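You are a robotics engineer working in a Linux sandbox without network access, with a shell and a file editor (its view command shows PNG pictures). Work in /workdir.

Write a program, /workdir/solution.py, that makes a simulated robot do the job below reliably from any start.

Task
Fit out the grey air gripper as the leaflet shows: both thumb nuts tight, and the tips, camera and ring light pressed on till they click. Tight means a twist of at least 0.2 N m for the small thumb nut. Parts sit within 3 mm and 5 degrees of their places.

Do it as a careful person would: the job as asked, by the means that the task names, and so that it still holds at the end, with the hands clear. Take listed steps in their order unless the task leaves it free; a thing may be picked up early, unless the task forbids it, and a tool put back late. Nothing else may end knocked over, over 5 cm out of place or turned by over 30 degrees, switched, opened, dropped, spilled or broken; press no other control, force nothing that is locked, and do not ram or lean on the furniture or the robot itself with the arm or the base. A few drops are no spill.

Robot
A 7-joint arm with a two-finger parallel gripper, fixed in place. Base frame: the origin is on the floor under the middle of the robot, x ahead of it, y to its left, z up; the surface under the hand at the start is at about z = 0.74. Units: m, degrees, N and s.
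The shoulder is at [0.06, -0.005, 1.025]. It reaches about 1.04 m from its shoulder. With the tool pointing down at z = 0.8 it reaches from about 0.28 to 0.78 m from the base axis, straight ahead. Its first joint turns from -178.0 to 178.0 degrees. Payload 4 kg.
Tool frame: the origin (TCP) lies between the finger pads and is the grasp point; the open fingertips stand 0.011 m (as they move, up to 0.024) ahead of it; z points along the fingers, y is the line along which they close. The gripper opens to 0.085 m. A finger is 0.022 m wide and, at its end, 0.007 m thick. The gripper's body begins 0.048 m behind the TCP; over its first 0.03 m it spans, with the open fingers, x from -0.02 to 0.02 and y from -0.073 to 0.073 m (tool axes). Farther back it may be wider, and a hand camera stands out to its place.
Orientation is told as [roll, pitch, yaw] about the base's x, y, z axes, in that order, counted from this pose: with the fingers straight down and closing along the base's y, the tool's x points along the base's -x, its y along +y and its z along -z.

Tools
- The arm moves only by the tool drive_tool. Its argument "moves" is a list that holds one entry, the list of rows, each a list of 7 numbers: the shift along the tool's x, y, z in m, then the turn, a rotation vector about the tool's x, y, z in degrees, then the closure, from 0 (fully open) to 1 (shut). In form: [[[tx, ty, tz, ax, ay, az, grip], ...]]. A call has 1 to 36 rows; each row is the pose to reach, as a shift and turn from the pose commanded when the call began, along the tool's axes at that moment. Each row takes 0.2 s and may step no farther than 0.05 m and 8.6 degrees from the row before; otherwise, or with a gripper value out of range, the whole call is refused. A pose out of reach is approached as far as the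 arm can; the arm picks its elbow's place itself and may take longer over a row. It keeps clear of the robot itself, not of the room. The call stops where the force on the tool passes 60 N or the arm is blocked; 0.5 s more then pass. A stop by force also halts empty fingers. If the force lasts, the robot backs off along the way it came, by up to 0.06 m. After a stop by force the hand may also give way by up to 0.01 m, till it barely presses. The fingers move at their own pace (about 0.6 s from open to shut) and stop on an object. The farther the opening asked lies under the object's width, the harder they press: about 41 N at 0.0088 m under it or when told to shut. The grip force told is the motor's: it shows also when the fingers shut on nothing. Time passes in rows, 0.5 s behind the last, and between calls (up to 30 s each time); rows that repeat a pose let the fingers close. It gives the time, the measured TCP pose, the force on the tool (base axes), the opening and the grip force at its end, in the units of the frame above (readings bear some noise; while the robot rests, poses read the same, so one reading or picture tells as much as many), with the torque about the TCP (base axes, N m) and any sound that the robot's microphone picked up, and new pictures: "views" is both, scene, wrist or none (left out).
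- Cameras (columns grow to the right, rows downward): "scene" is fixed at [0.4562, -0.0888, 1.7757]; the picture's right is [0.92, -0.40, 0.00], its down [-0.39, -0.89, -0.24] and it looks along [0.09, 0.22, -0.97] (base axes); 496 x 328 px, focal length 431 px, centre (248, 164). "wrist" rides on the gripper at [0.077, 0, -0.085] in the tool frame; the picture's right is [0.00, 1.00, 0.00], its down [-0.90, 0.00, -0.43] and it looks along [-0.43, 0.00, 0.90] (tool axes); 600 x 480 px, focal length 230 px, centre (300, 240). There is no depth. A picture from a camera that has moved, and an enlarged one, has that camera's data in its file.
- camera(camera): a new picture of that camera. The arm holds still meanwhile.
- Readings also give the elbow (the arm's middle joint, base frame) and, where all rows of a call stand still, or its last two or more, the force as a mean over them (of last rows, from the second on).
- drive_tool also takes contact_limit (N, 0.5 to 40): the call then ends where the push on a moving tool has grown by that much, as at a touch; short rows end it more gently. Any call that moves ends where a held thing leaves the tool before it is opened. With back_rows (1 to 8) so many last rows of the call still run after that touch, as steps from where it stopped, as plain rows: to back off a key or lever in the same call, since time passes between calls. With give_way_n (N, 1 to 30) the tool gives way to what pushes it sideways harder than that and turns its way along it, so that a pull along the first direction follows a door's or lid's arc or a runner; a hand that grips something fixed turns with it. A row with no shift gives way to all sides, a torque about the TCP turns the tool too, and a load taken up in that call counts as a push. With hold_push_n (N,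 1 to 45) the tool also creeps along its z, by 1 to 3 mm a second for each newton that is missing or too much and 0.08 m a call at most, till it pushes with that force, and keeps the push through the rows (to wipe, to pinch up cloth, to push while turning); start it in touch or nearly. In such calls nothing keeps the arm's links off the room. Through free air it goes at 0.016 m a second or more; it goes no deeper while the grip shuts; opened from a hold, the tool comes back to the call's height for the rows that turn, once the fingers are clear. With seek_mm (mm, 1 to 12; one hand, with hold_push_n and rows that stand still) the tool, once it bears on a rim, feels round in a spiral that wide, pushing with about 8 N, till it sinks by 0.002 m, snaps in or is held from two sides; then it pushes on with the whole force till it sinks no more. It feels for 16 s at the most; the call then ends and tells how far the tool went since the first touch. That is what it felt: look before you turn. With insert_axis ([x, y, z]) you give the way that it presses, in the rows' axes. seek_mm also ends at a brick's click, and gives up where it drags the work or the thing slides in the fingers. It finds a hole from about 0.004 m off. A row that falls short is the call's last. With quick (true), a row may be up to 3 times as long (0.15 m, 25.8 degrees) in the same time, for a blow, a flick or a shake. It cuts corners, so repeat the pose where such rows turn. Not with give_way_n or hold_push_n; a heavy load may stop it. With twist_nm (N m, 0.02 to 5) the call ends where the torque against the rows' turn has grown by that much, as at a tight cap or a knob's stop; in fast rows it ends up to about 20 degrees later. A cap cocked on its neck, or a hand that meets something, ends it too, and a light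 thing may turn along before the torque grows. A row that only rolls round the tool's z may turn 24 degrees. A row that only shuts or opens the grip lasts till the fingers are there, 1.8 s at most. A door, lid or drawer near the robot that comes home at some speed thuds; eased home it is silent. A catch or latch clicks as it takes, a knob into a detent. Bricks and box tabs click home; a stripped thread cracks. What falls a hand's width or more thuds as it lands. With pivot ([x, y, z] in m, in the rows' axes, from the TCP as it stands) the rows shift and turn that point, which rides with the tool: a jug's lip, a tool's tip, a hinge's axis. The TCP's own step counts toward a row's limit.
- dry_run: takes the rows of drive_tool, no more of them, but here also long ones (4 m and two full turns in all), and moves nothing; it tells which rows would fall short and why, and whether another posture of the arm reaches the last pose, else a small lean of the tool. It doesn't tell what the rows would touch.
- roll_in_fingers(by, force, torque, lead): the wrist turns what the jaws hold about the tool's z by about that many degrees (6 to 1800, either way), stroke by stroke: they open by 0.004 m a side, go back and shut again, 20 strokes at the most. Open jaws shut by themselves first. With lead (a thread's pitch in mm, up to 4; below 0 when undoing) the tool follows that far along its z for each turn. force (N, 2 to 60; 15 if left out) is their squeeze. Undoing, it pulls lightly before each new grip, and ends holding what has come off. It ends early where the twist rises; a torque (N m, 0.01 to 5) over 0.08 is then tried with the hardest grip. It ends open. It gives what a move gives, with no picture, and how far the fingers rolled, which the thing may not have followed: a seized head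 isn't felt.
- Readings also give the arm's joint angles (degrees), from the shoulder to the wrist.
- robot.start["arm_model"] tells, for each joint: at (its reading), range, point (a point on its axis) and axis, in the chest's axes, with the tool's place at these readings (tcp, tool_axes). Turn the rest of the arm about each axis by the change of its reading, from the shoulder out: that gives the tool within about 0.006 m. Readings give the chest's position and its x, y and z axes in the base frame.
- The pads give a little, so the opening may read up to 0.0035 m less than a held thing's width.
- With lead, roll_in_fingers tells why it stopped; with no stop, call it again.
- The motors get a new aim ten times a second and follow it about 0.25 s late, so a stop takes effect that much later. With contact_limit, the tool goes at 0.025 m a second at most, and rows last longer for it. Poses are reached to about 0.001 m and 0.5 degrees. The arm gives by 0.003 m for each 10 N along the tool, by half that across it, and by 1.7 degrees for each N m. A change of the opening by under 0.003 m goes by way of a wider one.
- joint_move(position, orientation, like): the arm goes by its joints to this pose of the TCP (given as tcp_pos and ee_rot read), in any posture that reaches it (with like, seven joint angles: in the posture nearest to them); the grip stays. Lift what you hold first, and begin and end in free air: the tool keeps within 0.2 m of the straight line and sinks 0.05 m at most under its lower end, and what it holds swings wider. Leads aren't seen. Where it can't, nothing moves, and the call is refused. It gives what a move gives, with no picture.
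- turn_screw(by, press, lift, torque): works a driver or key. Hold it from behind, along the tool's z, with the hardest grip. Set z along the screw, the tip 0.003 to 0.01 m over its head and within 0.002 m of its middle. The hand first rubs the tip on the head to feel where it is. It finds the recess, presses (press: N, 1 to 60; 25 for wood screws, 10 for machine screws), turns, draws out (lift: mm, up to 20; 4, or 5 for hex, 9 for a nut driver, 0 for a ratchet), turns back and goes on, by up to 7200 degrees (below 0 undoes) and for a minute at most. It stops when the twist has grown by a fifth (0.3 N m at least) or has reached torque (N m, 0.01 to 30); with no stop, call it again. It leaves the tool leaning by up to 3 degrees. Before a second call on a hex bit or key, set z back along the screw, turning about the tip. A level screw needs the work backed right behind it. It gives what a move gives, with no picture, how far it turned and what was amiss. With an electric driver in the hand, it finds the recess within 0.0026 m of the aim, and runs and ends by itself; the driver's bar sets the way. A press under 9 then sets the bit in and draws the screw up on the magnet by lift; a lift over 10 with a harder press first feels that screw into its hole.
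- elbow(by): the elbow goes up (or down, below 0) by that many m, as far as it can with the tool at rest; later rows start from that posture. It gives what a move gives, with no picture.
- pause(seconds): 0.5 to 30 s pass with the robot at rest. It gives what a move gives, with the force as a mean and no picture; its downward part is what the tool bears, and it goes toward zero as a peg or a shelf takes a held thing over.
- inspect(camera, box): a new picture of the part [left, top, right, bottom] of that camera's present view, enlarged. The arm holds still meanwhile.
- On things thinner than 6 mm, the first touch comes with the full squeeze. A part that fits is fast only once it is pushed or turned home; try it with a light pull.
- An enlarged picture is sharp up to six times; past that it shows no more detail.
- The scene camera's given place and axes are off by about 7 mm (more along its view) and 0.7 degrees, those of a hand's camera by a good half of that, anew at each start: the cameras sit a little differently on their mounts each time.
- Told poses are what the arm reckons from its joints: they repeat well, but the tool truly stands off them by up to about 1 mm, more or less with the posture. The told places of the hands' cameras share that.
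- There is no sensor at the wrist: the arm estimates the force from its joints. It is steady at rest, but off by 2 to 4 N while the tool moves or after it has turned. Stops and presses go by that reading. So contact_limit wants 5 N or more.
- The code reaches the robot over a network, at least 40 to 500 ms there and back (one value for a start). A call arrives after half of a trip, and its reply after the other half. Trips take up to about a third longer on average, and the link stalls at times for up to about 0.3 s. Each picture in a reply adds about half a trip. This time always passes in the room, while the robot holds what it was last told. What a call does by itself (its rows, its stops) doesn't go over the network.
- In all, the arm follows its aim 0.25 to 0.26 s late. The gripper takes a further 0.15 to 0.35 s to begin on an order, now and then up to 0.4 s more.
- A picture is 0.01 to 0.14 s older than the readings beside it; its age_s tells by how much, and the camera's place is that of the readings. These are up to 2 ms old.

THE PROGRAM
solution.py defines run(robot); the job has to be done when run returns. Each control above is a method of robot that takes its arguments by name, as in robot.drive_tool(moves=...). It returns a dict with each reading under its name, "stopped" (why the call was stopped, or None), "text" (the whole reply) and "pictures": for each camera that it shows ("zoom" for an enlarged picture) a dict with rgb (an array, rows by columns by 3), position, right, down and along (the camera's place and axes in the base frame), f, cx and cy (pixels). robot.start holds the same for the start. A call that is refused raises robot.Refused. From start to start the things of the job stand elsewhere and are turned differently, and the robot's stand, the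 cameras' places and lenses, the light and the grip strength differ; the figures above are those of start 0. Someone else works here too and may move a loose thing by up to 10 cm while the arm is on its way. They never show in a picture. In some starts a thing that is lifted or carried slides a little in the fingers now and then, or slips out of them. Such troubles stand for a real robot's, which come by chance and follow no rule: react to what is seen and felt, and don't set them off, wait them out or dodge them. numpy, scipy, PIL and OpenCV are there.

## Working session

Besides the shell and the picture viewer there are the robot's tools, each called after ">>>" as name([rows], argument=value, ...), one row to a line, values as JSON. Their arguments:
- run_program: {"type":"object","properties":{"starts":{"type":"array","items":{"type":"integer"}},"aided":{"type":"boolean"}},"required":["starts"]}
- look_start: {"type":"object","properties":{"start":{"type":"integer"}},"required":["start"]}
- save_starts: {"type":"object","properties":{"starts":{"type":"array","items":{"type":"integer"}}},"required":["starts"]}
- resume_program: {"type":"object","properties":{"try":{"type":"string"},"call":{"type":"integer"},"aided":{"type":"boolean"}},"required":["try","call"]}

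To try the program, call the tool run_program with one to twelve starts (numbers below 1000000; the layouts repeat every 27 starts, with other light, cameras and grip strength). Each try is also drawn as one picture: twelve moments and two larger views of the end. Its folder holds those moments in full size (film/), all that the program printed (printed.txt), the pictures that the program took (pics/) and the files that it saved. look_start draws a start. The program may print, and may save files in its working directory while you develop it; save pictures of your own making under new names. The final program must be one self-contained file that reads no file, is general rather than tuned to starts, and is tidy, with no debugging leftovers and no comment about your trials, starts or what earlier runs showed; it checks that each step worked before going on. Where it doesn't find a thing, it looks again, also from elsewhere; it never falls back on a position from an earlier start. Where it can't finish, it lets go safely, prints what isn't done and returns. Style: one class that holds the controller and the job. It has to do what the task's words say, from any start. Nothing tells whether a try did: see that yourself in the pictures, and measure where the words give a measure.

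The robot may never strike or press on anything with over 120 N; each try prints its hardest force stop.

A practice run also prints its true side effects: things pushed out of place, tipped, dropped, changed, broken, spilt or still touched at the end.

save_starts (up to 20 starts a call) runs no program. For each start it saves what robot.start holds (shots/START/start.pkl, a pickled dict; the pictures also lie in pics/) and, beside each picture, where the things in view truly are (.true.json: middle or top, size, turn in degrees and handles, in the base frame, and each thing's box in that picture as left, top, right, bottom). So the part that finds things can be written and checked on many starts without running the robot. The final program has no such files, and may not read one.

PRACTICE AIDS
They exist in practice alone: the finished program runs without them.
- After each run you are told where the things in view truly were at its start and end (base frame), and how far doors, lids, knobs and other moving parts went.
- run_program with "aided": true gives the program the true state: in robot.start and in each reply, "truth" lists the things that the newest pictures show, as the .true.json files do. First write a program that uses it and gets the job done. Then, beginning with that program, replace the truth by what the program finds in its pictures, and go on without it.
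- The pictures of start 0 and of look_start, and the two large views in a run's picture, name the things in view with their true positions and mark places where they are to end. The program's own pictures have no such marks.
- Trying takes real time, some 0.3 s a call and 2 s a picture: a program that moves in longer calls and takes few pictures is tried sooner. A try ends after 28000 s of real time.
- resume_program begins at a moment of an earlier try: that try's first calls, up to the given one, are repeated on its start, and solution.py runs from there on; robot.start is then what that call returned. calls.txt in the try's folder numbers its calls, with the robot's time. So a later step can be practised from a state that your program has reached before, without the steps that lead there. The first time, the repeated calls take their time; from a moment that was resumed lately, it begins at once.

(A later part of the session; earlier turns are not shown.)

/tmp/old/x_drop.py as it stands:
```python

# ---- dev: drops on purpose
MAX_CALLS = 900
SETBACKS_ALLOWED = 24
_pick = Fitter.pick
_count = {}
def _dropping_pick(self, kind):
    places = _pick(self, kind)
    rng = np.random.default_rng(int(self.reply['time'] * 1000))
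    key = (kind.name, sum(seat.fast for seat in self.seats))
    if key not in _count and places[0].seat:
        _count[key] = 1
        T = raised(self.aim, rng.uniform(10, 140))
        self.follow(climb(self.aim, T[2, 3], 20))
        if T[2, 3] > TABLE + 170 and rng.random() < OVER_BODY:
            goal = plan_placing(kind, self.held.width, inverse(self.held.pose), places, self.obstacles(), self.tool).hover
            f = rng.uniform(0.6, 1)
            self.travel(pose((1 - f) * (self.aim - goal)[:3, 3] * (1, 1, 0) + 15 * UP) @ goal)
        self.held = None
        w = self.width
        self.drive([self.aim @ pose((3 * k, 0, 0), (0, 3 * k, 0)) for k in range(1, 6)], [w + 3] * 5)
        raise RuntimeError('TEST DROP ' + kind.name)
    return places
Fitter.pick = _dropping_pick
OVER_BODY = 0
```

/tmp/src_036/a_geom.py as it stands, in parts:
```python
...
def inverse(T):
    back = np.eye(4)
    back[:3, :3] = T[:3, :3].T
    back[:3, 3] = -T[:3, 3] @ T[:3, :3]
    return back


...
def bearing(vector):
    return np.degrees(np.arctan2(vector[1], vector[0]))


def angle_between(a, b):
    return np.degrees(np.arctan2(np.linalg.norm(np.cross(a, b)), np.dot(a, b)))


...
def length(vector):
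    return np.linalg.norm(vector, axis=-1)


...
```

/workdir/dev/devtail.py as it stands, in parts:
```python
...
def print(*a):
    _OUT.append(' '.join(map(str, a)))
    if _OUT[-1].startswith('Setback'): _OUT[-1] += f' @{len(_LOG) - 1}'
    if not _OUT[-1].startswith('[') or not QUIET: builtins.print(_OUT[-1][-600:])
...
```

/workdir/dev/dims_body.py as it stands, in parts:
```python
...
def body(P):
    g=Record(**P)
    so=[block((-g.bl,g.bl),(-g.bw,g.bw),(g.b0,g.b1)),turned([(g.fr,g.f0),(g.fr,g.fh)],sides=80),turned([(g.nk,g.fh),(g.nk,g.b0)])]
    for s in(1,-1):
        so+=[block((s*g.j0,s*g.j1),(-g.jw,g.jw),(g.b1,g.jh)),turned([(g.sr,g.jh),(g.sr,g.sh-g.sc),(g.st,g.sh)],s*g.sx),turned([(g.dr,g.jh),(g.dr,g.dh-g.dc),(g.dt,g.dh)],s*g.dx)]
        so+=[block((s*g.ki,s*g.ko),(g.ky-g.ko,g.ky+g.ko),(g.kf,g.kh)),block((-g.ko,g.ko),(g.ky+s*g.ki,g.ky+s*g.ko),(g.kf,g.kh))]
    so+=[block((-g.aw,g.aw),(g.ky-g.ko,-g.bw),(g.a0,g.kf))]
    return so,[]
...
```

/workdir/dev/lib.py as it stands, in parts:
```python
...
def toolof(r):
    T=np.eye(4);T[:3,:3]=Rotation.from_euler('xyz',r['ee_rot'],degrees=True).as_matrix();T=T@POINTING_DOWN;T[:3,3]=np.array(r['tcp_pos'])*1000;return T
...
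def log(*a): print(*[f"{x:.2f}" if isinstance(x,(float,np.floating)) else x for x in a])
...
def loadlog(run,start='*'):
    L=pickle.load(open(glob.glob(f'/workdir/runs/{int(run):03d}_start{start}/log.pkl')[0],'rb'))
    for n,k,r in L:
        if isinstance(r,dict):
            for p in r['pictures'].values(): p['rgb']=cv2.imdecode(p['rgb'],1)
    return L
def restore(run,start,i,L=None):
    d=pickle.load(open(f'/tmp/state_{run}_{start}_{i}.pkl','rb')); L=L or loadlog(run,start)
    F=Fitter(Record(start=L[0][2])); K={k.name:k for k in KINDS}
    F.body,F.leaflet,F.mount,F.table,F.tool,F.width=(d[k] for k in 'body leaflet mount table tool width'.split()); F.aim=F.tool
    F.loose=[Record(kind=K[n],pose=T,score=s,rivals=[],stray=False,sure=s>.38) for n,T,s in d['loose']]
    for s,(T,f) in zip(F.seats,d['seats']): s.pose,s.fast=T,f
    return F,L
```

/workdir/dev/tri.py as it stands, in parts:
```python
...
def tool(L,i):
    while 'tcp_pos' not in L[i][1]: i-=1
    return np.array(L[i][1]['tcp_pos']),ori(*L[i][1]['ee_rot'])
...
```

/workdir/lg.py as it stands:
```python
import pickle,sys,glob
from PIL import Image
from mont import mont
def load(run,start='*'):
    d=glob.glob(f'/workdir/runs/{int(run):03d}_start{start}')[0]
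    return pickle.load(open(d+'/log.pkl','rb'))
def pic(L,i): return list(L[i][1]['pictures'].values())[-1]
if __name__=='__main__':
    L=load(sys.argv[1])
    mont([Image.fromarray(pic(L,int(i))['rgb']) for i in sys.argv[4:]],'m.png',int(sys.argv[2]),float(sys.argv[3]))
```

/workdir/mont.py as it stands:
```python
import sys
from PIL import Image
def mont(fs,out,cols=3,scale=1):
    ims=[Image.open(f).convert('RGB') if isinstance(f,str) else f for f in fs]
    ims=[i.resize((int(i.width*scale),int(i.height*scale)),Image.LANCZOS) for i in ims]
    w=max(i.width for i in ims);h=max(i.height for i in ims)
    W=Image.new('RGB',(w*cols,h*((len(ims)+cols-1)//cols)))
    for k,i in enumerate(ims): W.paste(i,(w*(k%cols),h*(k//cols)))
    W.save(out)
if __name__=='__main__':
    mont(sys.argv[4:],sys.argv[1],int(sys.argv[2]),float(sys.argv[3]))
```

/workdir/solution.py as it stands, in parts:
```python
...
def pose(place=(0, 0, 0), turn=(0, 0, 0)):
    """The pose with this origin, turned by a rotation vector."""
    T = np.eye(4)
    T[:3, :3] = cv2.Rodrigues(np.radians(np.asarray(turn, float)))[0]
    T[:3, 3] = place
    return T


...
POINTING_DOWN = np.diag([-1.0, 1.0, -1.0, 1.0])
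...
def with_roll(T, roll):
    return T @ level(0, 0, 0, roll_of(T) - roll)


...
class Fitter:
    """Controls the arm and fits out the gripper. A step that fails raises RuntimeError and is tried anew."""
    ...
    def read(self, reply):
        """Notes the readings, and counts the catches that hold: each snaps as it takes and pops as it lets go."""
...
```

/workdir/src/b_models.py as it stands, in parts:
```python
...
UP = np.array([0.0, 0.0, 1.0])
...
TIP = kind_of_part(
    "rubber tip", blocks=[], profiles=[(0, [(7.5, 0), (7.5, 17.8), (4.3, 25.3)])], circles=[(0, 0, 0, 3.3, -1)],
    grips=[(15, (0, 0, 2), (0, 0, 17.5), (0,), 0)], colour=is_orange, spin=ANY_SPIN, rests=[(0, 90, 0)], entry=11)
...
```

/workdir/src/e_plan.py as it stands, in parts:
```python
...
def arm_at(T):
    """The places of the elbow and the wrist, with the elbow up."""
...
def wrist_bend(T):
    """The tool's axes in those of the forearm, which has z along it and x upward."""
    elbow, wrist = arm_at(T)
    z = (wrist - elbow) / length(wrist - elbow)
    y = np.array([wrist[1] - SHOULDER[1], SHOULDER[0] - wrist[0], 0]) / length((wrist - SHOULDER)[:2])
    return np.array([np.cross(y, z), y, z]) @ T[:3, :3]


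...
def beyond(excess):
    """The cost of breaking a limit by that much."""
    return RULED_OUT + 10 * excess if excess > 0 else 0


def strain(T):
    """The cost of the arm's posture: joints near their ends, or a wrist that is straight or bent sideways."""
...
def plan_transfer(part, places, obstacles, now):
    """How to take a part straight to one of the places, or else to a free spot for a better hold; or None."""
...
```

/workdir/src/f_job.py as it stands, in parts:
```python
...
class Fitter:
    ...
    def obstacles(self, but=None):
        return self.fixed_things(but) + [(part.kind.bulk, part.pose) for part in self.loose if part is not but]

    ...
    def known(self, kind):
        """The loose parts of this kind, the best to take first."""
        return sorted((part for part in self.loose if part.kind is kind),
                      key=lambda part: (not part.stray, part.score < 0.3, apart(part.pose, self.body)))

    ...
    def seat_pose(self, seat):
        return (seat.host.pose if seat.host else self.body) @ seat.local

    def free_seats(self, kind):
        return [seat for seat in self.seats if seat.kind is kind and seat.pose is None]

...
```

```bash
cd /workdir && cat build.py dev/lib.py dev/show.py dev/sub.py dev/v.py; cat dev/devtail.py 2>/dev/null; ls dev runs | head -100
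```

```text
import sys,glob,re
mode=sys.argv[1] if len(sys.argv)>1 else 'final'
s=''.join(open(f).read() for f in sorted(glob.glob('/workdir/src/[a-z]_*.py')))
if mode=='final': s=''.join(l for l in s.splitlines(True) if '#DEV' not in l)
else: s+=open('/workdir/dev/devtail.py').read()+f'STOP_AFTER={mode!r}\nQUIET={"q" in sys.argv[2:]}\n'
s=re.sub(r'\n+(# -{60})',r'\n\n\n\1',s)
open('/workdir/solution.py','w').write(s); compile(s,'s','exec'); print(len(s.splitlines()),'lines')
import sys,pickle,json,time,glob; sys.path.insert(0,'/workdir')
for f in sorted(glob.glob('/workdir/src/[a-z]_*.py')): exec(compile(open(f).read(),f,'exec'))
from mont import mont; from PIL import Image
from lg import load,pic
np.set_printoptions(precision=2,suppress=True,linewidth=170)
def toolof(r):
    T=np.eye(4);T[:3,:3]=Rotation.from_euler('xyz',r['ee_rot'],degrees=True).as_matrix();T=T@POINTING_DOWN;T[:3,3]=np.array(r['tcp_pos'])*1000;return T
def camof(s):
    C=np.eye(4);C[:3]=np.c_[s['right'],s['down'],s['along'],s['position']*1000];return C
def outline(v,thing,T,im=None,col=(255,0,255)):
    im=v.rgb.copy() if im is None else im
    for p in thing.solids:
        q=apply(T,p)
        if q[:,2].min()>3: cv2.polylines(im,[cv2.convexHull(project(v,q).round().astype(np.int32))],True,col,1)
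    return im
def lastpose(L,i):
    while 'tcp_pos' not in L[i][1]: i-=1
    return L[i][1]
def log(*a): print(*[f"{x:.2f}" if isinstance(x,(float,np.floating)) else x for x in a])
STOP_AFTER=None
def loadlog(run,start='*'):
    L=pickle.load(open(glob.glob(f'/workdir/runs/{int(run):03d}_start{start}/log.pkl')[0],'rb'))
    for n,k,r in L:
        if isinstance(r,dict):
            for p in r['pictures'].values(): p['rgb']=cv2.imdecode(p['rgb'],1)
    return L
def restore(run,start,i,L=None):
    d=pickle.load(open(f'/tmp/state_{run}_{start}_{i}.pkl','rb')); L=L or loadlog(run,start)
    F=Fitter(Record(start=L[0][2])); K={k.name:k for k in KINDS}
    F.body,F.leaflet,F.mount,F.table,F.tool,F.width=(d[k] for k in 'body leaflet mount table tool width'.split()); F.aim=F.tool
    F.loose=[Record(kind=K[n],pose=T,score=s,rivals=[],stray=False,sure=s>.38) for n,T,s in d['loose']]
    for s,(T,f) in zip(F.seats,d['seats']): s.pose,s.fast=T,f
    return F,L
import sys,pickle,glob,re
run,start,a,b=sys.argv[1:5]; a,b=int(a),int(b); word=sys.argv[5] if len(sys.argv)>5 else None
d=f'/workdir/runs/{int(run):03d}_start{start}'
L=pickle.load(open(d+'/log.pkl','rb'))
lines={}
for l in open(d+'/out.txt').read().splitlines():
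    m=re.match(r'\[(\d+) ',l) or re.search(r'@(\d+)$',l)
    if m: lines.setdefault(int(m.group(1)),[]).append(l)
last=None
for i in range(a,min(b+1,len(L))):
    n,k,r=L[i]
    if word and isinstance(r,dict):
        t=[(t['centre'],t['yaw'],t['tilt']) for t in r.get('truth',[]) if word in t['name']]
        new=[x for x in t if last is None or x not in last]; last=t
        if 'tcp_pos' in r: print(f' #{i} t{r["time"]:.0f} rows {len(k["moves"][0]) if "moves" in k else n}',r['tcp_pos'],[round(x) for x in r['ee_rot']],round(r['grip_width']*1000,1),r['force'],*new)
    for l in lines.get(i,[]): print(re.sub(r' +',' ',l)[:170])
def sub(f,a,b):
    f={'J':'f_job','P':'e_plan','S':'d_see','M':'b_models','G':'a_geom','F':'c_fit'}[f]; f=f'/workdir/src/{f}.py'
    s=open(f).read(); assert s.count(a)==1,(f,s.count(a),a)
    open(f,'w').write(s.replace(a,b))
def between(f,a,b,new):
    f={'J':'f_job','P':'e_plan','S':'d_see','M':'b_models','G':'a_geom','F':'c_fit'}[f]; f=f'/workdir/src/{f}.py'
    s=open(f).read(); i=s.index(a); j=s.index(b,i+1)
    open(f,'w').write(s[:i]+new+s[j:])
# v.py RUN START i j k ... : montage of pictures
from lib import *
ims=[]
for a in sys.argv[1:]:
    run,start,idx=a.split(':')
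    L=loadlog(run,start)
    for i in idx.split(','):
        ims.append(list(L[int(i)][2]['pictures'].values())[-1]['rgb'])
h=max(i.shape[0] for i in ims); w=max(i.shape[1] for i in ims)
ims=[cv2.resize(i,(600,480)) for i in ims]
while len(ims)%2: ims.append(0*ims[0])
Image.fromarray(np.vstack([np.hstack(ims[k:k+2]) for k in range(0,len(ims),2)])).save('/workdir/m.png')


# ---- dev only
import pickle, traceback, time as _time
np.set_printoptions(precision=2, suppress=True, linewidth=200)
_LOG = []
MAX_CALLS = 750
import builtins
_OUT = []
def print(*a):
    _OUT.append(' '.join(map(str, a)))
    if _OUT[-1].startswith('Setback'): _OUT[-1] += f' @{len(_LOG) - 1}'
    if not _OUT[-1].startswith('[') or not QUIET: builtins.print(_OUT[-1][-600:])
def log(*a):
    t = next((r.get('time') for _, _, r in reversed(_LOG) if isinstance(r, dict) and 'time' in r), 0)
    print(f"[{sum(isinstance(r, dict) for _, _, r in _LOG) - 1} {t:.0f}s]", *[f"{x:.2f}" if isinstance(x, (float, np.floating)) else x for x in a])
def _pack(r):
    r = dict(r)
    r['pictures'] = {k: {**p, 'rgb': cv2.imencode('.png', np.ascontiguousarray(p['rgb']))[1]} for k, p in (r.get('pictures') or {}).items()}
    return r
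class _Proxy:
    def __init__(s, r):
        s.r = r; s.start = r.start; s.Refused = r.Refused; _LOG.append(('start', {}, _pack(r.start)))
    def __getattr__(s, n):
        def f(**k):
            if len(_LOG) > MAX_CALLS or _time.process_time() > 900: raise Exception('dev limit')
            try:
                r = getattr(s.r, n)(**k)
            except s.Refused as e:
                _LOG.append((n, k, str(e))); raise
            _LOG.append((n, k, _pack(r)))
            extra = [l[:140] for l in r['text'].split('\n') if l.startswith(('heard', 'out of', 'stopped', 'row')) and 'as much as was asked' not in l and 'snap' not in l and 'rose to' not in l]
            if extra: log('   !', extra)
            return r
        return f
def run(robot):
    try:
        Fitter(_Proxy(robot)).work()
    except Exception:
        print(traceback.format_exc())
    pickle.dump(_LOG, open('log.pkl', 'wb'))
    open('out.txt', 'w').write('\n'.join(_OUT) + '\n')
dev:
Pall.pkl
Pbody.pkl
base.py
bias.py
devtail.py
dims.py
dims_all.py
dims_body.py
e1.py
e2.py
e3.py
e4.py
e5.py
e6.py
e7.py
layouts.pkl
lib.py
mkresume.py
nutyaw.py
show.py
slips.py
state.py
sub.py
t.py
t2.py
t_body.py
t_lying.py
t_parts.py
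t_plan.py
tri.py
v.py
x1.py
x2.py
x_drop.py

runs:
002_start0
003_start0
004_start0
005_start0
006_start0
007_start0
008_start0
008_start13
008_start16
009_start0
010_start0
010_start4
011_start1
011_start11
011_start12
011_start13
011_start14
011_start15
011_start17
011_start4
011_start5
011_start6
011_start8
011_start9
012_start2
012_start3
012_start9
013_start2
014_start1
014_start10
014_start11
014_start12
014_start14
014_start17
014_start2
014_start4
014_start5
014_start6
014_start7
014_start8
015_start2
016_start2
017_start2
018_start2
019_start2
020_start2
021_start2
022_start2
023_start2
024_start0
024_start10
024_start18
024_start2
024_start8
024_start9
025_start1
025_start10
025_start12
025_start14
025_start16
025_start17
025_start2
025_start4
```

```bash
cd /workdir/dev && export OMP_NUM_THREADS=1 OPENBLAS_NUM_THREADS=1 && cat > t.py <<'E'
from lib import *
L=loadlog(36,60)
for i,(n,k,r) in enumerate(L):
    if isinstance(r,dict) and 'tcp_pos' in r and (128<=i<=150 or i>len(L)-32):
        T=toolof(r); print(i,n,f"t{r['time']:.0f}",T[:3,3].round(),np.round(r['joint angles']),wrist_bend(T)[:,2],round(length(1000*np.array(r['elbow'])-arm_at(T)[0])), 'strain',round(strain(T),1), str(r['stopped'])[:40] if r['stopped'] else '')
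E
python t.py; grep -n "Setback" ../runs/036_start60/out.txt
```

```text
128 roll_in_fingers t391 [601. 166. 873.] [ -8.  55. -55.  74.  44.  73.  70.] [-0.88  0.    0.47] 166 strain 0.0 the twist at the wrist rose to the torqu
129 drive_tool t392 [600. 166. 889.] [ -8.  54. -55.  72.  43.  75.  71.] [-0.9  -0.    0.44] 163 strain 0.0 
130 elbow t394 [600. 166. 889.] [  9.  43. -15.  73.  11.  65.  92.] [-0.9   0.    0.44] 45 strain 0.0 
131 drive_tool t398 [600. 167. 942.] [19. 39.  4. 69. -3. 72. 19.] [-0.95 -0.    0.31] 2 strain 0.0 
132 drive_tool t399 [600. 167. 903.] [20. 41.  5. 73. -3. 66. 20.] [-0.91  0.01  0.41] 8 strain 0.0 
133 drive_tool t400 [600. 167. 903.] [20. 41.  5. 73. -3. 66. 20.] [-0.91  0.01  0.41] 8 strain 0.0 
136 drive_tool t432 [600. 167. 903.] [20. 41.  5. 73. -3. 66. 20.] [-0.91  0.01  0.41] 8 strain 0.0 
137 drive_tool t434 [529.  33. 962.] [-49.  21. -43. 119. -36.  24.  80.] [-0.29 -0.49  0.82] 88 strain 0.3 
138 drive_tool t436 [530.  35. 847.] [-49.  43. -49. 126. -35.  -2.  89.] [ 0.06 -0.49  0.87] 174 strain 251.4 
141 drive_tool t441 [530.  34. 770.] [-49.  58. -50. 127. -31. -16.  94.] [ 0.25 -0.48  0.84] 222 strain 3.0 
142 drive_tool t443 [541.  42. 766.] [-47.  60. -50. 126. -31. -17.  94.] [ 0.27 -0.47  0.84] 224 strain 3.1 
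143 drive_tool t444 [541.  42. 766.] [-47.  60. -50. 126. -31. -17.  94.] [ 0.27 -0.47  0.84] 224 strain 3.1 
144 drive_tool t446 [530.  33. 800.] [-49.  53. -50. 127. -32. -11.  92.] [ 0.18 -0.49  0.85] 207 strain 2.7 
145 elbow t451 [530.  33. 800.] [-19.  39.  -5. 128.  70. -28. -19.] [ 0.17 -0.49  0.86] 24 strain 2.6 
146 drive_tool t454 [ 551. -112.  868.] [-32.  40.   5.  99. 129. -57. -52.] [-0.54 -0.61  0.58] 9 strain 0.6 
147 drive_tool t456 [ 552. -112.  796.] [-34.  48.   2. 101. 125. -50. -44.] [-0.44 -0.61  0.66] 1 strain 0.9 
149 drive_tool t458 [ 552. -113.  772.] [-34.  50.   1. 100. 123. -48. -41.] [-0.41 -0.61  0.68] 2 strain 0.9 
150 drive_tool t460 [ 552. -113.  766.] [-35.  51.   1. 101. 122. -47. -39.] [-0.39 -0.62  0.68] 3 strain 1.0 stopped in row 7: the force on the tool 
196 drive_tool t534 [654. 153. 847.] [  37.   75.   86.   55.  106. -102. -171.] [-0.97 -0.05  0.23] 205 strain 0.0 
199 drive_tool t536 [654. 154. 847.] [  37.   75.   86.   55.  106. -102. -171.] [-0.97 -0.05  0.23] 205 strain 0.0 
200 drive_tool t539 [654. 154. 808.] [  38.   78.   84.   56.  104.  -99. -172.] [-0.95 -0.04  0.3 ] 210 strain 0.0 
201 drive_tool t540 [654. 153. 805.] [  38.   78.   84.   56.  104.  -99. -171.] [-0.95 -0.05  0.3 ] 210 strain 0.0 
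202 drive_tool t541 [654. 153. 805.] [  38.   78.   84.   56.  104.  -99. -171.] [-0.95 -0.05  0.3 ] 210 strain 0.0 
203 drive_tool t543 [655. 154. 839.] [  37.   75.   85.   54.  106. -102. -173.] [-0.97 -0.05  0.23] 202 strain 0.0 
204 elbow t544 [655. 154. 839.] [  36.   71.   73.   54.  116.  -96. -175.] [-0.97 -0.05  0.23] 175 strain 0.0 
205 drive_tool t546 [653. 153. 931.] [  35.   74.  104.   47.   93. -118. -175.] [-1.   -0.05  0.03] 208 strain 0.0 
206 drive_tool t547 [654. 152. 930.] [  34.   74.  104.   46.   93. -118. -175.] [-1.   -0.05  0.02] 207 strain 0.0 
207 elbow t548 [654. 152. 930.] [  35.   74.  102.   47.   94. -117. -175.] [-1.   -0.05  0.02] 204 strain 0.0 
208 drive_tool t549 [652. 152. 941.] [  34.   73.  102.   46.   95. -117. -176.] [-1.   -0.05  0.  ] 200 strain 0.0 
209 drive_tool t550 [652. 152. 941.] [  34.   73.  102.   46.   95. -117. -176.] [-1.   -0.05  0.01] 201 strain 0.0 
210 elbow t551 [652. 152. 941.] [  34.   73.  102.   46.   95. -117. -176.] [-1.   -0.05  0.01] 201 strain 0.0 
211 drive_tool t551 [651. 151. 951.] [  34.   72.  102.   46.   95. -118. -175.] [-1.   -0.05 -0.01] 199 strain 0.0 
212 drive_tool t552 [651. 151. 951.] [  34.   72.  102.   46.   95. -118. -175.] [-1.   -0.05 -0.01] 198 strain 0.0 
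213 elbow t553 [651. 151. 951.] [  34.   72.  102.   46.   95. -118. -175.] [-1.   -0.05 -0.01] 199 strain 0.0 
214 drive_tool t554 [640. 180. 950.] [  38.   72.  102.   46.   96. -118. -176.] [-1.   -0.05 -0.  ] 203 strain 0.0 
215 drive_tool t555 [640. 180. 951.] [  38.   72.  102.   47.   96. -118. -175.] [-1.   -0.05 -0.  ] 203 strain 0.0 
216 elbow t556 [640. 180. 951.] [  38.   72.  102.   47.   96. -118. -175.] [-1.   -0.05 -0.  ] 203 strain 0.0 
217 drive_tool t557 [632. 199. 950.] [  40.   72.  102.   48.   96. -117. -176.] [-1.   -0.05  0.02] 209 strain 0.0 
218 drive_tool t558 [632. 200. 950.] [  40.   72.  102.   48.   96. -117. -176.] [-1.   -0.05  0.02] 209 strain 0.0 
219 elbow t559 [632. 200. 950.] [  40.   72.  102.   48.   96. -117. -176.] [-1.   -0.05  0.02] 209 strain 0.0 
220 drive_tool t560 [626. 215. 949.] [  42.   72.  102.   48.   96. -117. -176.] [-1.   -0.05  0.02] 210 strain 0.0 
221 drive_tool t560 [626. 216. 950.] [  42.   72.  102.   48.   96. -117. -176.] [-1.   -0.05  0.03] 210 strain 0.0 
222 elbow t561 [626. 216. 950.] [  42.   72.  102.   48.   96. -117. -176.] [-1.   -0.05  0.03] 210 strain 0.0 
223 drive_tool t562 [622. 223. 949.] [  43.   72.  102.   49.   96. -117. -175.] [-1.   -0.06  0.04] 214 strain 0.0 
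224 drive_tool t563 [622. 223. 949.] [  43.   72.  102.   49.   96. -117. -175.] [-1.   -0.05  0.04] 214 strain 0.0 
225 elbow t564 [622. 223. 949.] [  43.   72.  102.   49.   96. -117. -175.] [-1.   -0.05  0.04] 214 strain 0.0 
226 drive_tool t565 [618. 231. 949.] [  44.   72.  102.   50.   96. -117. -175.] [-1.   -0.06  0.04] 214 strain 0.0 
110:Setback: the arm fell short of a pose @205
114:Setback: the arm fell short of a pose @208
118:Setback: the arm fell short of a pose @211
122:Setback: the arm fell short of a pose @214
126:Setback: the arm fell short of a pose @217
130:Setback: the arm fell short of a pose @220
134:Setback: the arm fell short of a pose @223
138:Setback: the arm fell short of a pose @226
```

```bash
cd /workdir/dev && export OMP_NUM_THREADS=1 OPENBLAS_NUM_THREADS=1 && cat > t.py <<'E'
from lib import *
import os
for d in sorted(glob.glob('/workdir/runs/0*')):
    if int(d.split('/')[-1][:3])<24 or not os.path.exists(d+'/log.pkl'): continue
    L=pickle.load(open(d+'/log.pkl','rb'))
    R=[(i,wrist_bend(toolof(r))[:,2],r['joint angles']) for i,(n,k,r) in enumerate(L) if isinstance(r,dict) and 'tcp_pos' in r and i>1]
    if not R: continue
    m=max(R,key=lambda x:x[1][0]); j=min(R,key=lambda x:x[2][5]); j5=max(abs(x[2][4]) for x in R)
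    if m[1][0]>-0.35: print(d.split('/')[-1],m[0],m[1],np.round(m[2]),'minJ6',j[2][5],'maxJ5',j5)
E
python t.py; sed -n 1,60p t_lying.py
```

```text
024_start18 41 [-0.25  0.47  0.84] [ -8.  46. -34. 112.  79.  53.  42.] minJ6 26.3 maxJ5 78.9
025_start12 270 [-0.26  0.03  0.97] [ 13.  42. -24. 110.  52.  23. -53.] minJ6 22.8 maxJ5 53.4
025_start14 25 [-0.1   0.4   0.91] [  38.   43.    7.  112.   71.   20. -121.] minJ6 20.0 maxJ5 71.5
025_start6 63 [ 0.77 -0.61  0.17] [-73. 111. -72. 130.  -9. -46. 115.] minJ6 -51.2 maxJ5 64.8
025_start7 158 [-0.22 -0.09  0.97] [-43.  59. -61. 112.  80.  44. -47.] minJ6 43.6 maxJ5 80.0
026_start33 139 [ 0.28 -0.48  0.83] [-26.  46. -17. 128.  50. -24.   3.] minJ6 -23.7 maxJ5 61.1
026_start34 144 [-0.22 -0.09  0.97] [-26.  44. -31. 113.  52.  20. -27.] minJ6 19.9 maxJ5 57.7
026_start36 296 [-0.25  0.7   0.67] [  58.   56.    2.   96.   69.   47. -141.] minJ6 29.2 maxJ5 69.0
026_start38 197 [-0.29  0.16  0.94] [-47.  66. -70. 109.  88.  68.  73.] minJ6 21.9 maxJ5 88.4
026_start40 95 [-0.26 -0.08  0.96] [-42.  45. -22.  92.  35.  18. -20.] minJ6 17.7 maxJ5 76.1
026_start45 24 [-0.25  0.48  0.84] [ -9.  47. -36. 112.  80.  55.  41.] minJ6 39.6 maxJ5 80.4
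027_start31 490 [0.51 0.04 0.86] [ 41.  44.  37. 140.  34. -38. -43.] minJ6 -37.6 maxJ5 105.6
027_start35 329 [-0.3   0.71  0.63] [  40.   60.   28.   91.   41.   35. -121.] minJ6 29.2 maxJ5 69.0
027_start42 238 [-0.31 -0.49  0.82] [ -34.   56.  -43.  105.   13.   22. -113.] minJ6 22.1 maxJ5 69.9
027_start43 368 [-0.28  0.4   0.87] [ 39.  51.   8.  92.  44.  25. -92.] minJ6 21.8 maxJ5 71.2
028_start10 647 [ 0.21 -0.85  0.48] [-63.  81. -66. 112.  29.  -1.  58.] minJ6 -1.0 maxJ5 77.1
028_start14 25 [-0.09  0.4   0.91] [  40.   43.    8.  112.   71.   19. -120.] minJ6 19.3 maxJ5 86.1
028_start3 887 [ 0.54 -0.29  0.79] [-76.  64. -74. 138. 136.  51. -94.] minJ6 -30.7 maxJ5 136.2
028_start44 710 [-0.21  0.13  0.97] [-36.  32.   4. 112.  23.  13. -18.] minJ6 13.2 maxJ5 72.0
028_start5 441 [0.94 0.01 0.35] [ 12.  48.  14. 142.   4. -70. -11.] minJ6 -69.6 maxJ5 132.7
030_start3 49 [ 0.03 -0.27  0.96] [-57.  33. -37. 128. -68.  -3. -79.] minJ6 -3.3 maxJ5 67.8
036_start58 312 [-0.3  -0.16  0.94] [-14.  39.  -8. 112. -13.  18.  52.] minJ6 18.2 maxJ5 61.5
036_start60 143 [ 0.27 -0.47  0.84] [-47.  60. -50. 126. -31. -17.  94.] minJ6 -118.0 maxJ5 159.4
036_start61 232 [-0.21 -0.1   0.97] [-32.  47. -40. 113.  64.  24. -38.] minJ6 19.7 maxJ5 64.1
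036_start65 318 [-0.35  0.    0.94] [-18.  36.  18. 125. -27.  23. -78.] minJ6 22.7 maxJ5 73.0
from t_plan import *
# random toppled parts: can a chain of transfers stand them up?
rng=np.random.default_rng(int(sys.argv[1]))
B=level(650,50,740,-90); fixed=[(BODY_BULK,B),(LEAFLET_BULK,B@level(0,260,0))]
now=B@level(0,0,250,-90)@POINTING_DOWN
for kind in KINDS:
  for rest in kind.rests[1:]:
    for rep in range(3):
        while True:
            P=level(*apply(B,(rng.uniform(-250,250),rng.uniform(-250,100),0))[:2],0,rng.uniform(0,360))@rest
            if clearance([(kind.bulk,np.eye(4))],P,fixed,20)>15: break
        out=f'{kind.name} {rest[2,:3]} {(inverse(B)@P)[:2,3].round()}:'
        for step in range(5):
            t=time.time(); pl=plan_transfer(Record(kind=kind,pose=P),[],fixed,now); t=time.time()-t
            if not pl: out+=f' NONE {t:.0f}s'; break
            q=plan_placing(kind,pl.hold.width,pl.hold.pose,pl.places,fixed,pl.tool); P=q.place.pose
            out+=f' [{t:.0f}s c{pl.cost:.0f} h{pl.hold.cost:.1f} w{pl.hold.width} {angle_between(pl.tool[:3,2],-UP):.0f}>{angle_between(q.tool[:3,2],-UP):.0f} z{P[2,2]:.0f}]'
            if P[2,2]>0.9: break
            if kind.spin<360 and abs(P[2,2])<0.5: P=level(*P[:2,3],0,bearing(P[:,2]))@kind.rests[1]
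        print(out,flush=True)
```

```bash
cd /workdir/dev && export OMP_NUM_THREADS=1 OPENBLAS_NUM_THREADS=1 && cat state.py; ls /tmp/state_*; time python state.py /tmp/src_036 36 60 136 2>&1 | tail -3
```

```text
# replays a logged run with the *given* sources up to a call and pickles the Fitter's state
import sys,glob,pickle
src,RUN,start=sys.argv[1:4]; stops=sorted(map(int,sys.argv[4:]))
from lib import *
for f in sorted(glob.glob(src+'/[a-z]_*.py')): exec(compile(open(f).read(),f,'exec'))
def log(*a): pass
STOP_AFTER=None
L=loadlog(RUN,start)
class Replay:
    class Refused(Exception): pass
    def __init__(s): s.i=0; s.start=L[0][2]
    def __getattr__(s,n):
        def f(**k):
            s.i+=1
            if s.i in stops:
                d=dict(body=F.body,leaflet=F.leaflet,mount=F.mount,table=F.table,tool=F.tool,width=F.width,
                       loose=[(p.kind.name,p.pose,p.score) for p in F.loose],seats=[(x.pose,x.fast) for x in F.seats])
                pickle.dump(d,open(f'/tmp/state_{RUN}_{start}_{s.i}.pkl','wb'))
                if s.i==stops[-1]: sys.exit()
            assert L[s.i][0]==n,(s.i,L[s.i][0],n)
            if isinstance(L[s.i][2],str): raise s.Refused(L[s.i][2])
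            return L[s.i][2]
        return f
if 'TEST DROP' in open(glob.glob(f'/workdir/runs/{int(RUN):03d}_start{start}/out.txt')[0]).read(): exec(open('x_drop.py').read())
F=Fitter(Replay()); F.work()
/tmp/state_27_31_519.pkl
/tmp/state_27_42_412.pkl
/tmp/state_27_42_438.pkl
/tmp/state_27_44_51.pkl
/tmp/state_27_44_54.pkl
/tmp/state_27_44_57.pkl
/tmp/state_28_10_163.pkl
/tmp/state_28_10_240.pkl
/tmp/state_28_10_617.pkl
/tmp/state_28_39_389.pkl
/tmp/state_28_3_201.pkl
/tmp/state_28_42_220.pkl
/tmp/state_28_44_366.pkl
/tmp/state_28_5_359.pkl
/tmp/state_28_8_142.pkl
/tmp/state_28_8_180.pkl
real	1m6.100s
user	1m3.981s
sys	0m0.323s
```

```bash
cd /workdir/dev && export OMP_NUM_THREADS=1 OPENBLAS_NUM_THREADS=1 && python show.py 36 60 136 165; python v.py 36:60:139,140
```

```text
[140 436s] part [553.83 52.29 740. ] [ 0. 0. -0.02] 0.94 (0.87, 1.0)
[143 444s] grip 14.80 [-0.35 -0.8 -0.34] [-0.6, -0.3, 0.0]
[145 451s] ! ['out of reach, approached as far as the arm can: row 1']
[145 451s] elbow [-49.3, 52.8, -50.3, 127.3, -32.0, -11.4, 92.2] [-18.7, 39.1, -5.3, 127.8, 69.6, -28.0, -18.7] 0.54 5.00 24.23
[148 456s] held [0.49 0.27 0.04] [ 0. -0.22 -0. ] 0.79
[150 460s] lower [0.01 0.03 0.44] [-0.1, 0.6, 0.2] True 0
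[153 464s] pick rubber tip [560.68 -98.89 740. ] cost 1.59 w 15 lean 0.00 roll 75.00 room 6.00 [0. 0. 3.] [0. 0. 3.] direct
[156 468s] part [560.95 -98.62 740. ] [ 0. 0. -2.48] 0.89 (0.94, 0.94)
[156 468s] rival [560.95 -98.62 740. ] [ 0. 0. -0.9] 0.88
[160 476s] grip 15.20 [-0.05 0.12 -0.27] [-0.2, 0.0, 1.1]
[164 482s] held [ 0.22 -0.04 0.03] [ 0. -0.16 -0. ] 0.78
[164 482s] seat [ 0.27 0.1 -0.08] 0.02 0.89
```

```bash
cd /workdir/dev && export OMP_NUM_THREADS=1 OPENBLAS_NUM_THREADS=1 && cat > t.py <<'E'
from lib import *
import lib
F,L=restore(36,60,136)
print(F.body[:3,3],bearing(F.body[:,0]))
for p in F.loose: print(p.kind.name,(inverse(F.body)@p.pose)[:3,3])
old=lib.strain
for lim in (9,0.0,-0.1,-0.2):
    lib.strain=lambda T: old(T)+beyond(100*(wrist_bend(T)[0,2]-lim))
    kind=TIP
    places = [Record(seat=seat, spin=spin, pose=F.seat_pose(seat) @ spin) for seat in F.free_seats(kind) for spin in kind.spins]
    for part in F.known(TIP):
        t=time.time(); plan=plan_transfer(part,places,F.obstacles(part),F.tool)
        print(lim,(inverse(F.body)@part.pose)[:2,3],round(time.time()-t),plan and (round(plan.cost,1),round(plan.room,1),round(angle_between(plan.tool[:3,2],-UP)),wrist_bend(plan.tool)[:,2],plan.way_in,plan.way_out, plan.hold.cost))
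E
python t.py
```

```text
[600.04 101.24 740.  ] -89.8163399486085
rubber tip [-210.08  138.17    0.  ]
rubber tip [ 48.21 -46.93   0.  ]
ring light [347.16 -22.75   0.  ]
camera [-51.9   52.16   0.  ]
9 [ 48.21 -46.93] 40 (np.float64(10.0), 6.0, 37, array([ 0.27, -0.47,  0.84]), array([-11.7 ,  -9.38,   3.  ]), array([-11.7 ,  -9.38,   3.  ]), np.float64(1.6550285421054753))
9 [-210.08  138.17] 2 (np.float64(2.4), 6.0, 7, array([-0.93, -0.01,  0.36]), array([0., 0., 3.]), array([0., 0., 3.]), np.float64(0.3749538243037922))
0.0 [ 48.21 -46.93] 34 (np.float64(11.4), np.float64(5.3), 27, array([-0.09, -0.38,  0.92]), array([-12.02,  -8.85,   3.  ]), array([-8.66,  5.  ,  3.  ]), np.float64(3.859901748525917))
0.0 [-210.08  138.17] 2 (np.float64(2.4), 6.0, 7, array([-0.93, -0.01,  0.36]), array([0., 0., 3.]), array([0., 0., 3.]), np.float64(0.3749538243037922))
-0.1 [ 48.21 -46.93] 35 (np.float64(11.5), np.float64(5.2), 25, array([-0.12, -0.36,  0.93]), array([-12.51,  -8.07,   3.  ]), array([-10.,   0.,   3.]), np.float64(3.8108068630243705))
-0.1 [-210.08  138.17] 2 (np.float64(2.4), 6.0, 7, array([-0.93, -0.01,  0.36]), array([0., 0., 3.]), array([0., 0., 3.]), np.float64(0.3749538243037922))
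-0.2 [ 48.21 -46.93] 34 (np.float64(12.8), np.float64(3.0), 22, array([-0.23, -0.32,  0.92]), array([-12.35,  -8.3 ,   3.  ]), array([-10.,   0.,   3.]), np.float64(2.8703781614657036))
-0.2 [-210.08  138.17] 2 (np.float64(2.4), 6.0, 7, array([-0.93, -0.01,  0.36]), array([0., 0., 3.]), array([0., 0., 3.]), np.float64(0.3749538243037922))
```

```bash
cd /workdir && python build.py full && cat >> solution.py <<'E'

def run(robot):
    F = Fitter(robot)
    def jm(T, like):
        angles = Rotation.from_matrix((T @ POINTING_DOWN)[:3, :3]).as_euler("xyz", degrees=True)
        t = F.reply["time"]
        try:
            F.read(robot.joint_move(position=(T[:3, 3] / 1000).tolist(), orientation=angles.tolist(), like=like))
            F.aim = F.tool
            print("ok", F.reply["joint angles"], round(F.reply["time"] - t, 1), wrist_bend(F.tool)[:, 2], F.reply["text"][:0])
        except robot.Refused as e:
            print("refused", e)
    for z, lean, side in ((1100, 0, 20), (1100, 0, 5), (1000, 0, 10), (1100, 40, 15), (1100, 60, 15)):
        T = with_roll(pose((450, -150, z), (side, -lean, 0)) @ POINTING_DOWN, 60)
        print(z, lean, side)
        jm(T, [0, 45, 0, 70, 0, 65, 60])
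        jm(T, [0, 45, 0, 70, 160, -65, -120])
        jm(T, [0, 45, 0, 70, 0, 65, 60])
        jm(T, [0, 45, 0, 70, -160, -65, -120])
        jm(T, [0, 45, 0, 70, 0, 65, 60])
    print(F.reply["text"])
E
```

```text
1801 lines
```

>>> run_program(starts=[0])

```text
start 0: the program ran to its end; ended at 215 s after 25 calls; force stops 0; side effects: none; picture: runs/037_start0/film.png
truly, at the start (base frame, m): gripper finger middle [0.683, 0.259, 0.773], turned -82.0 degrees; gripper finger middle [0.566, 0.021, 0.773], turned 177.0 degrees; small thumb nut middle [0.564, 0.263, 0.747], turned -162.0 degrees; rubber tip middle [0.714, -0.039, 0.753], turned -61.0 degrees; small thumb nut middle [0.54, 0.188, 0.747], turned -49.0 degrees; rubber tip middle [0.619, -0.194, 0.753], turned 126.0 degrees; small camera middle [0.447, 0.341, 0.767], turned 51.0 degrees; ring light middle [0.679, -0.21, 0.746], turned 17.0 degrees
truly, at the end (base frame, m): gripper finger middle [0.683, 0.259, 0.773], turned -82.0 degrees; gripper finger middle [0.566, 0.021, 0.773], turned 177.0 degrees; small thumb nut middle [0.564, 0.263, 0.747], turned -162.0 degrees; rubber tip middle [0.714, -0.039, 0.753], turned -61.0 degrees; small thumb nut middle [0.54, 0.188, 0.747], turned -49.0 degrees; rubber tip middle [0.619, -0.194, 0.753], turned 126.0 degrees; small camera middle [0.447, 0.341, 0.767], turned 51.0 degrees; ring light middle [0.679, -0.21, 0.746], turned 17.0 degrees
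1100 0 20
ok [-32.7, 21.3, 1.5, 73.6, -17.3, 96.3, 77.7] 4.2 [-0.95 -0.29 -0.11] 
refused it found no way there; nothing moved
ok [-32.6, 21.3, 1.4, 73.6, -17.3, 96.3, 77.7] 0.8 [-0.95 -0.29 -0.11] 
refused it found no way there; nothing moved
ok [-32.6, 21.3, 1.4, 73.6, -17.3, 96.3, 77.7] 0.9 [-0.95 -0.29 -0.11] 
1100 0 5
ok [-26.1, 15.9, -2.0, 78.1, -4.1, 88.1, 64.3] 1.4 [-1.   -0.08  0.03] 
ok [-11.2, 15.8, 18.8, 78.7, 170.3, -88.6, -110.2] 14.7 [-1.   -0.08  0.04] 
refused it found no way there; nothing moved
refused it found no way there; nothing moved
ok [-25.9, 15.7, -2.0, 78.2, -3.8, 87.8, 63.9] 19.4 [-1.   -0.08  0.04] 
1000 0 10
ok [-12.6, 21.0, 21.3, 91.3, -16.4, 75.3, 76.6] 1.8 [-0.95 -0.15  0.28] 
ok [-18.3, 20.6, 13.2, 91.1, 166.3, -74.7, -106.1] 14.6 [-0.95 -0.15  0.28] 
ok [-11.3, 20.9, 23.0, 91.5, -16.7, 75.3, 77.1] 13.0 [-0.95 -0.15  0.28] 
ok [-55.3, 26.0, -41.5, 89.7, -172.2, -73.4, -127.3] 15.7 [-0.95 -0.15  0.28] 
ok [-13.6, 20.6, 20.1, 91.6, -16.2, 74.9, 76.3] 15.4 [-0.95 -0.16  0.29] 
1100 40 15
ok [-38.3, 0.4, 11.4, 111.6, -47.1, 61.0, 107.5] 2.3 [-0.59 -0.64  0.49] 
ok [-34.7, 0.2, 14.7, 111.8, 132.9, -60.7, -73.1] 12.9 [-0.59 -0.64  0.5 ] 
ok [-34.7, 0.1, 14.7, 111.7, -46.7, 60.6, 106.9] 11.9 [-0.6  -0.63  0.49] 
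ok [67.7, -49.3, 62.9, 112.9, -144.4, -51.6, -153.7] 13.8 [-0.59 -0.63  0.5 ] 
ok [-30.0, 0.1, 19.5, 112.0, -47.0, 60.7, 107.4] 13.9 [-0.59 -0.64  0.49] 
1100 60 15
ok [-35.7, 0.3, 25.0, 129.1, -75.6, 61.6, 136.2] 2.3 [-0.21 -0.85  0.49] 
ok [-40.7, 0.3, 19.6, 129.0, 104.0, -61.1, -43.9] 10.8 [-0.21 -0.85  0.49] 
ok [-54.3, 0.7, 5.8, 128.6, -75.8, 60.9, 135.8] 14.0 [-0.21 -0.85  0.49] 
ok [56.3, -54.2, 64.6, 129.9, -136.9, -22.0, -160.8] 15.7 [-0.21 -0.85  0.49] 
ok [-47.3, 0.7, 13.1, 128.6, -75.6, 61.4, 135.7] 15.7 [-0.21 -0.85  0.49] 
time: 215.2
tcp_pos: [0.45, -0.1503, 1.1005]
ee_rot: [24.4, 58.7, -137.8]
force: [0.5, -1.1, 2.3]
ft_torque: [0.26, -0.07, 0.8]
grip_width: 0.0852
gripper_force: 0.2
joint angles: [-47.3, 0.7, 13.1, 128.6, -75.6, 61.4, 135.7]
elbow: [0.06, -0.0078, 1.4459]
chest position: [0.0001, 0.0001, 1.0248]
chest axes: [[1.0, 0.0, 0.0], [0.0, 1.0, 0.0], [0.0, 0.0, 1.0]]
```

```bash
cd /workdir/dev && export OMP_NUM_THREADS=1 OPENBLAS_NUM_THREADS=1 && grep Setback ../runs/036_start*/out.txt | grep -v "fell short" | cut -d/ -f3- ; cat slips.py; ls ../runs/036_start63
```

```text
036_start54/out.txt:Setback: the thumb nut slipped @124
036_start54/out.txt:Setback: the thumb nut does not bear on its seat @174
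036_start57/out.txt:Setback: the thumb nut slipped @112
036_start57/out.txt:Setback: the fingers missed the camera @211
036_start58/out.txt:Setback: the rubber tip slipped @208
036_start58/out.txt:Setback: the rubber tip slipped @225
036_start58/out.txt:Setback: the fingers missed the camera @299
036_start61/out.txt:Setback: the fingers missed the thumb nut @71
036_start63/out.txt:Setback: the finger slipped @28
036_start63/out.txt:Setback: the finger slipped @62
036_start63/out.txt:Setback: the finger slipped @65
036_start63/out.txt:Setback: the rubber tip slipped @240
036_start63/out.txt:Setback: the ring light slipped @311
036_start64/out.txt:Setback: the camera slipped @229
036_start65/out.txt:Setback: the thumb nut slipped @65
import sys,glob,pickle,re,numpy as np
for d in sorted(glob.glob('/workdir/runs/0*_start*')):
    r=int(d.split('/')[-1][:3])
    if not int(sys.argv[1])<=r<=int(sys.argv[2]): continue
    try: out=open(d+'/out.txt').read()
    except: continue
    ev=re.findall(r'Setback: (the .* (?:left the fingers|slipped.*|sits badly.*|can.t be made.*)) @(\d+)',out)
    if not ev: continue
    L=pickle.load(open(d+'/log.pkl','rb'))
    b=np.array([float(x) for x in re.search(r'calib \[ *(\S+) +(\S+?) *\]',out).groups()])
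    for e,i in ev:
        i=int(i); g=max(int(x) for x in re.findall(r'\[(\d+) \d+s\] +grip',out) if int(x)<=i)
        while 'tcp_pos' not in L[i][2]: i-=1
        p=np.array(L[i][2]['tcp_pos'])*1000; q=np.array(L[g][2]['tcp_pos'])*1000
        print(d[14:],e[4:30],'from body %.0f (picked at %.0f) z %.0f width %.1f'%(np.linalg.norm(p[:2]-b),np.linalg.norm(q[:2]-b),p[2]-740,L[i][2]['grip_width']*1000))
calls.txt
film
film.png
log.pkl
out.txt
pics
printed.txt
solution.py
```

```bash
cd /workdir/dev && export OMP_NUM_THREADS=1 OPENBLAS_NUM_THREADS=1 && python slips.py 36 36; python show.py 36 63 56 72 zzz; echo; python show.py 36 54 118 182
```

```text
036_start54 thumb nut slipped from body 148 (picked at 229) z 222 width 0.0
036_start57 thumb nut slipped from body 202 (picked at 202) z 223 width 0.0
036_start58 rubber tip slipped from body 161 (picked at 161) z 63 width 0.0
036_start58 rubber tip slipped from body 242 (picked at 145) z 113 width 0.0
036_start63 finger slipped from body 23 (picked at 274) z 204 width 0.0
036_start63 finger slipped from body 257 (picked at 258) z 82 width 5.6
036_start63 finger slipped from body 263 (picked at 258) z 173 width 0.0
036_start63 rubber tip slipped from body 22 (picked at 227) z 229 width 0.0
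036_start63 ring light slipped from body 159 (picked at 383) z 152 width 0.0
036_start64 camera slipped from body 191 (picked at 191) z 77 width 0.0
036_start65 thumb nut slipped from body 255 (picked at 264) z 184 width 0.0
[56 101s] part [ 596.59 -222.39 740. ] [ 0. 0. -60.98] 0.97 (0.9, 0.95)
 #57 t103 rows 1 [0.5837, -0.1992, 0.8458] [0, 0, 120] 26.0 [1.1, 3.2, -0.4]
 #58 t107 rows 9 [0.5833, -0.2004, 0.7906] [0, 0, 119] 26.0 [0.5, -0.6, 1.5]
 #59 t108 rows 2 [0.584, -0.1999, 0.7884] [0, 0, 119] 26.0 [-1.1, 0.0, -1.2]
 #60 t109 rows 1 [0.5841, -0.1997, 0.7884] [0, 0, 119] 16.0 [-1.2, -1.8, -0.3]
[60 109s] grip 16.00 [ 0.13 -0.04 0.19] [-1.2, -1.8, -0.3]
 #61 t111 rows 8 [0.5845, -0.1983, 0.8216] [0, 0, 119] 5.6 [-0.8, -0.7, -1.9]
 #62 t112 rows 3 [0.5844, -0.1984, 0.8215] [0, 0, 119] 5.6 [-0.9, 0.0, -1.4]
Setback: the finger slipped @62
 #63 t113 rows 1 [0.5844, -0.1984, 0.8215] [0, 0, 119] 5.6 [-1.1, -0.3, -1.0]
 #64 t115 rows 7 [0.5895, -0.2061, 0.9126] [1, 0, 123] 0.0 [-0.3, -0.3, -2.0]
[64 115s] ! ['stopped in row 7: the held thing left the tool; the commanded pose is now the measured one']
 #65 t116 rows 3 [0.5894, -0.2055, 0.9127] [0, 0, 123] 0.0 [-0.4, 0.3, -1.5]
Setback: the finger slipped @65
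 #66 t117 rows 1 [0.5893, -0.2056, 0.9127] [0, 0, 123] 0.0 [-0.1, -0.4, -1.4]
 #67 t118 rows 1 [0.5892, -0.2041, 0.9126] [0, 0, 123] 6.0 [-0.6, -0.5, -1.0]
 #68 t120 rows 7 [0.5893, -0.2052, 0.9911] [0, 0, 123] 6.0 [-1.4, 0.5, -2.4]
 #69 t121 rows 3 [0.5868, -0.2019, 1.0196] [0, 0, 123] 6.0 [-0.6, 0.1, -2.0]
 #70 t123 rows 1 [0.5868, -0.2021, 1.0188] [0, 0, 123] 85.2 [-2.0, 0.7, -2.2]
[71 123s] pick finger [ 590.27 -215.71 740. ] cost 0.37 w 16 lean 0.00 roll -68.30 room 6.00 [0. 0. 3.] [0. 0. 3.] direct
 #72 t126 rows 1 [0.5868, -0.2021, 1.0188] [0, 0, 123] 25.6 [-2.0, 1.1, -1.9]

[121 324s] grip 25.20 [ 0.41 -0.45 0.87] [0.5, 0.0, -0.4]
[123 329s] ! ['heard: thud', 'stopped in row 10: the held thing left the tool; the commanded pose is now the measured one']
Setback: the thumb nut slipped @124
[130 337s] pick thumb nut [545.82 248.76 740. ] cost 0.22 w 26 lean 0.00 roll 19.17 room 6.00 [0. 0. 3.] [0. 0. 3.] direct
[135 344s] part [546.39 251.02 740. ] [ 0. 0. -1.26] 0.88 (0.93, 0.88)
[135 344s] rival [544.97 249.64 754.9 ] [ -1.98 179.99 0. ] 0.89
[138 353s] grip 25.20 [0.51 0.18 0.57] [-0.8, 1.3, 1.3]
[142 360s] held [ 1.97 -0.47 0.39] [-0. -0.43 0. ] 0.83
[142 360s] seat [-0.25 0.2 -0.02] 0.16 0.95
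[144 364s] lower [0.28 0.37 6.35] [-0.4, 0.2, 1.1] True 0
[147 368s] held [-0.29 0.01 0.11] [-0. 0.04 0. ] 0.80
[147 368s] seat [ 0.06 0.17 -0.01] 0.07 0.96
[149 372s] lower [0.03 0.03 6.08] [-0.8, 0.3, 0.4] True 0
[152 375s] held [-0.02 0.01 0.15] [ 0. -0.11 0. ] 0.82
[152 375s] seat [ 0. 0.26 -0.03] 0.13 0.95
[154 379s] lower [-0.42 -0.06 6.18] [-0.9, 0.3, 0.9] True 0
[157 382s] held [-0.08 -0. 0.13] [ 0. -0.01 -0. ] 0.82
[157 382s] seat [ 0.01 0.22 -0.09] 0.06 0.95
[159 387s] lower [-0.17 -0.33 6.12] [0.4, -0.7, 0.6] True 0
[162 390s] held [-0.04 0. 0.13] [-0. 0.04 0. ] 0.82
[162 390s] seat [-0.1 0.34 -0.05] 0.14 0.94
[164 394s] lower [0.62 0.08 6.03] [-0.4, 0.0, 0.4] True 0
[167 397s] held [ 0.02 -0. 0.14] [-0. -0.04 -0. ] 0.82
[167 397s] seat [ 0.08 0.13 -0.07] 0.13 0.94
[169 401s] lower [-0.66 -0.27 6.08] [-1.1, -0.4, 0.3] True 0
[172 404s] held [-0.02 0. 0.14] [ 0. -0. -0.] 0.82
[172 404s] seat [ 0.13 0.36 -0.2 ] 0.02 0.95
[174 409s] lower [ 0.24 0.12 -6.7 ] [-3.0, 0.5, 1.7] False 0
Setback: the thumb nut does not bear on its seat @174
```

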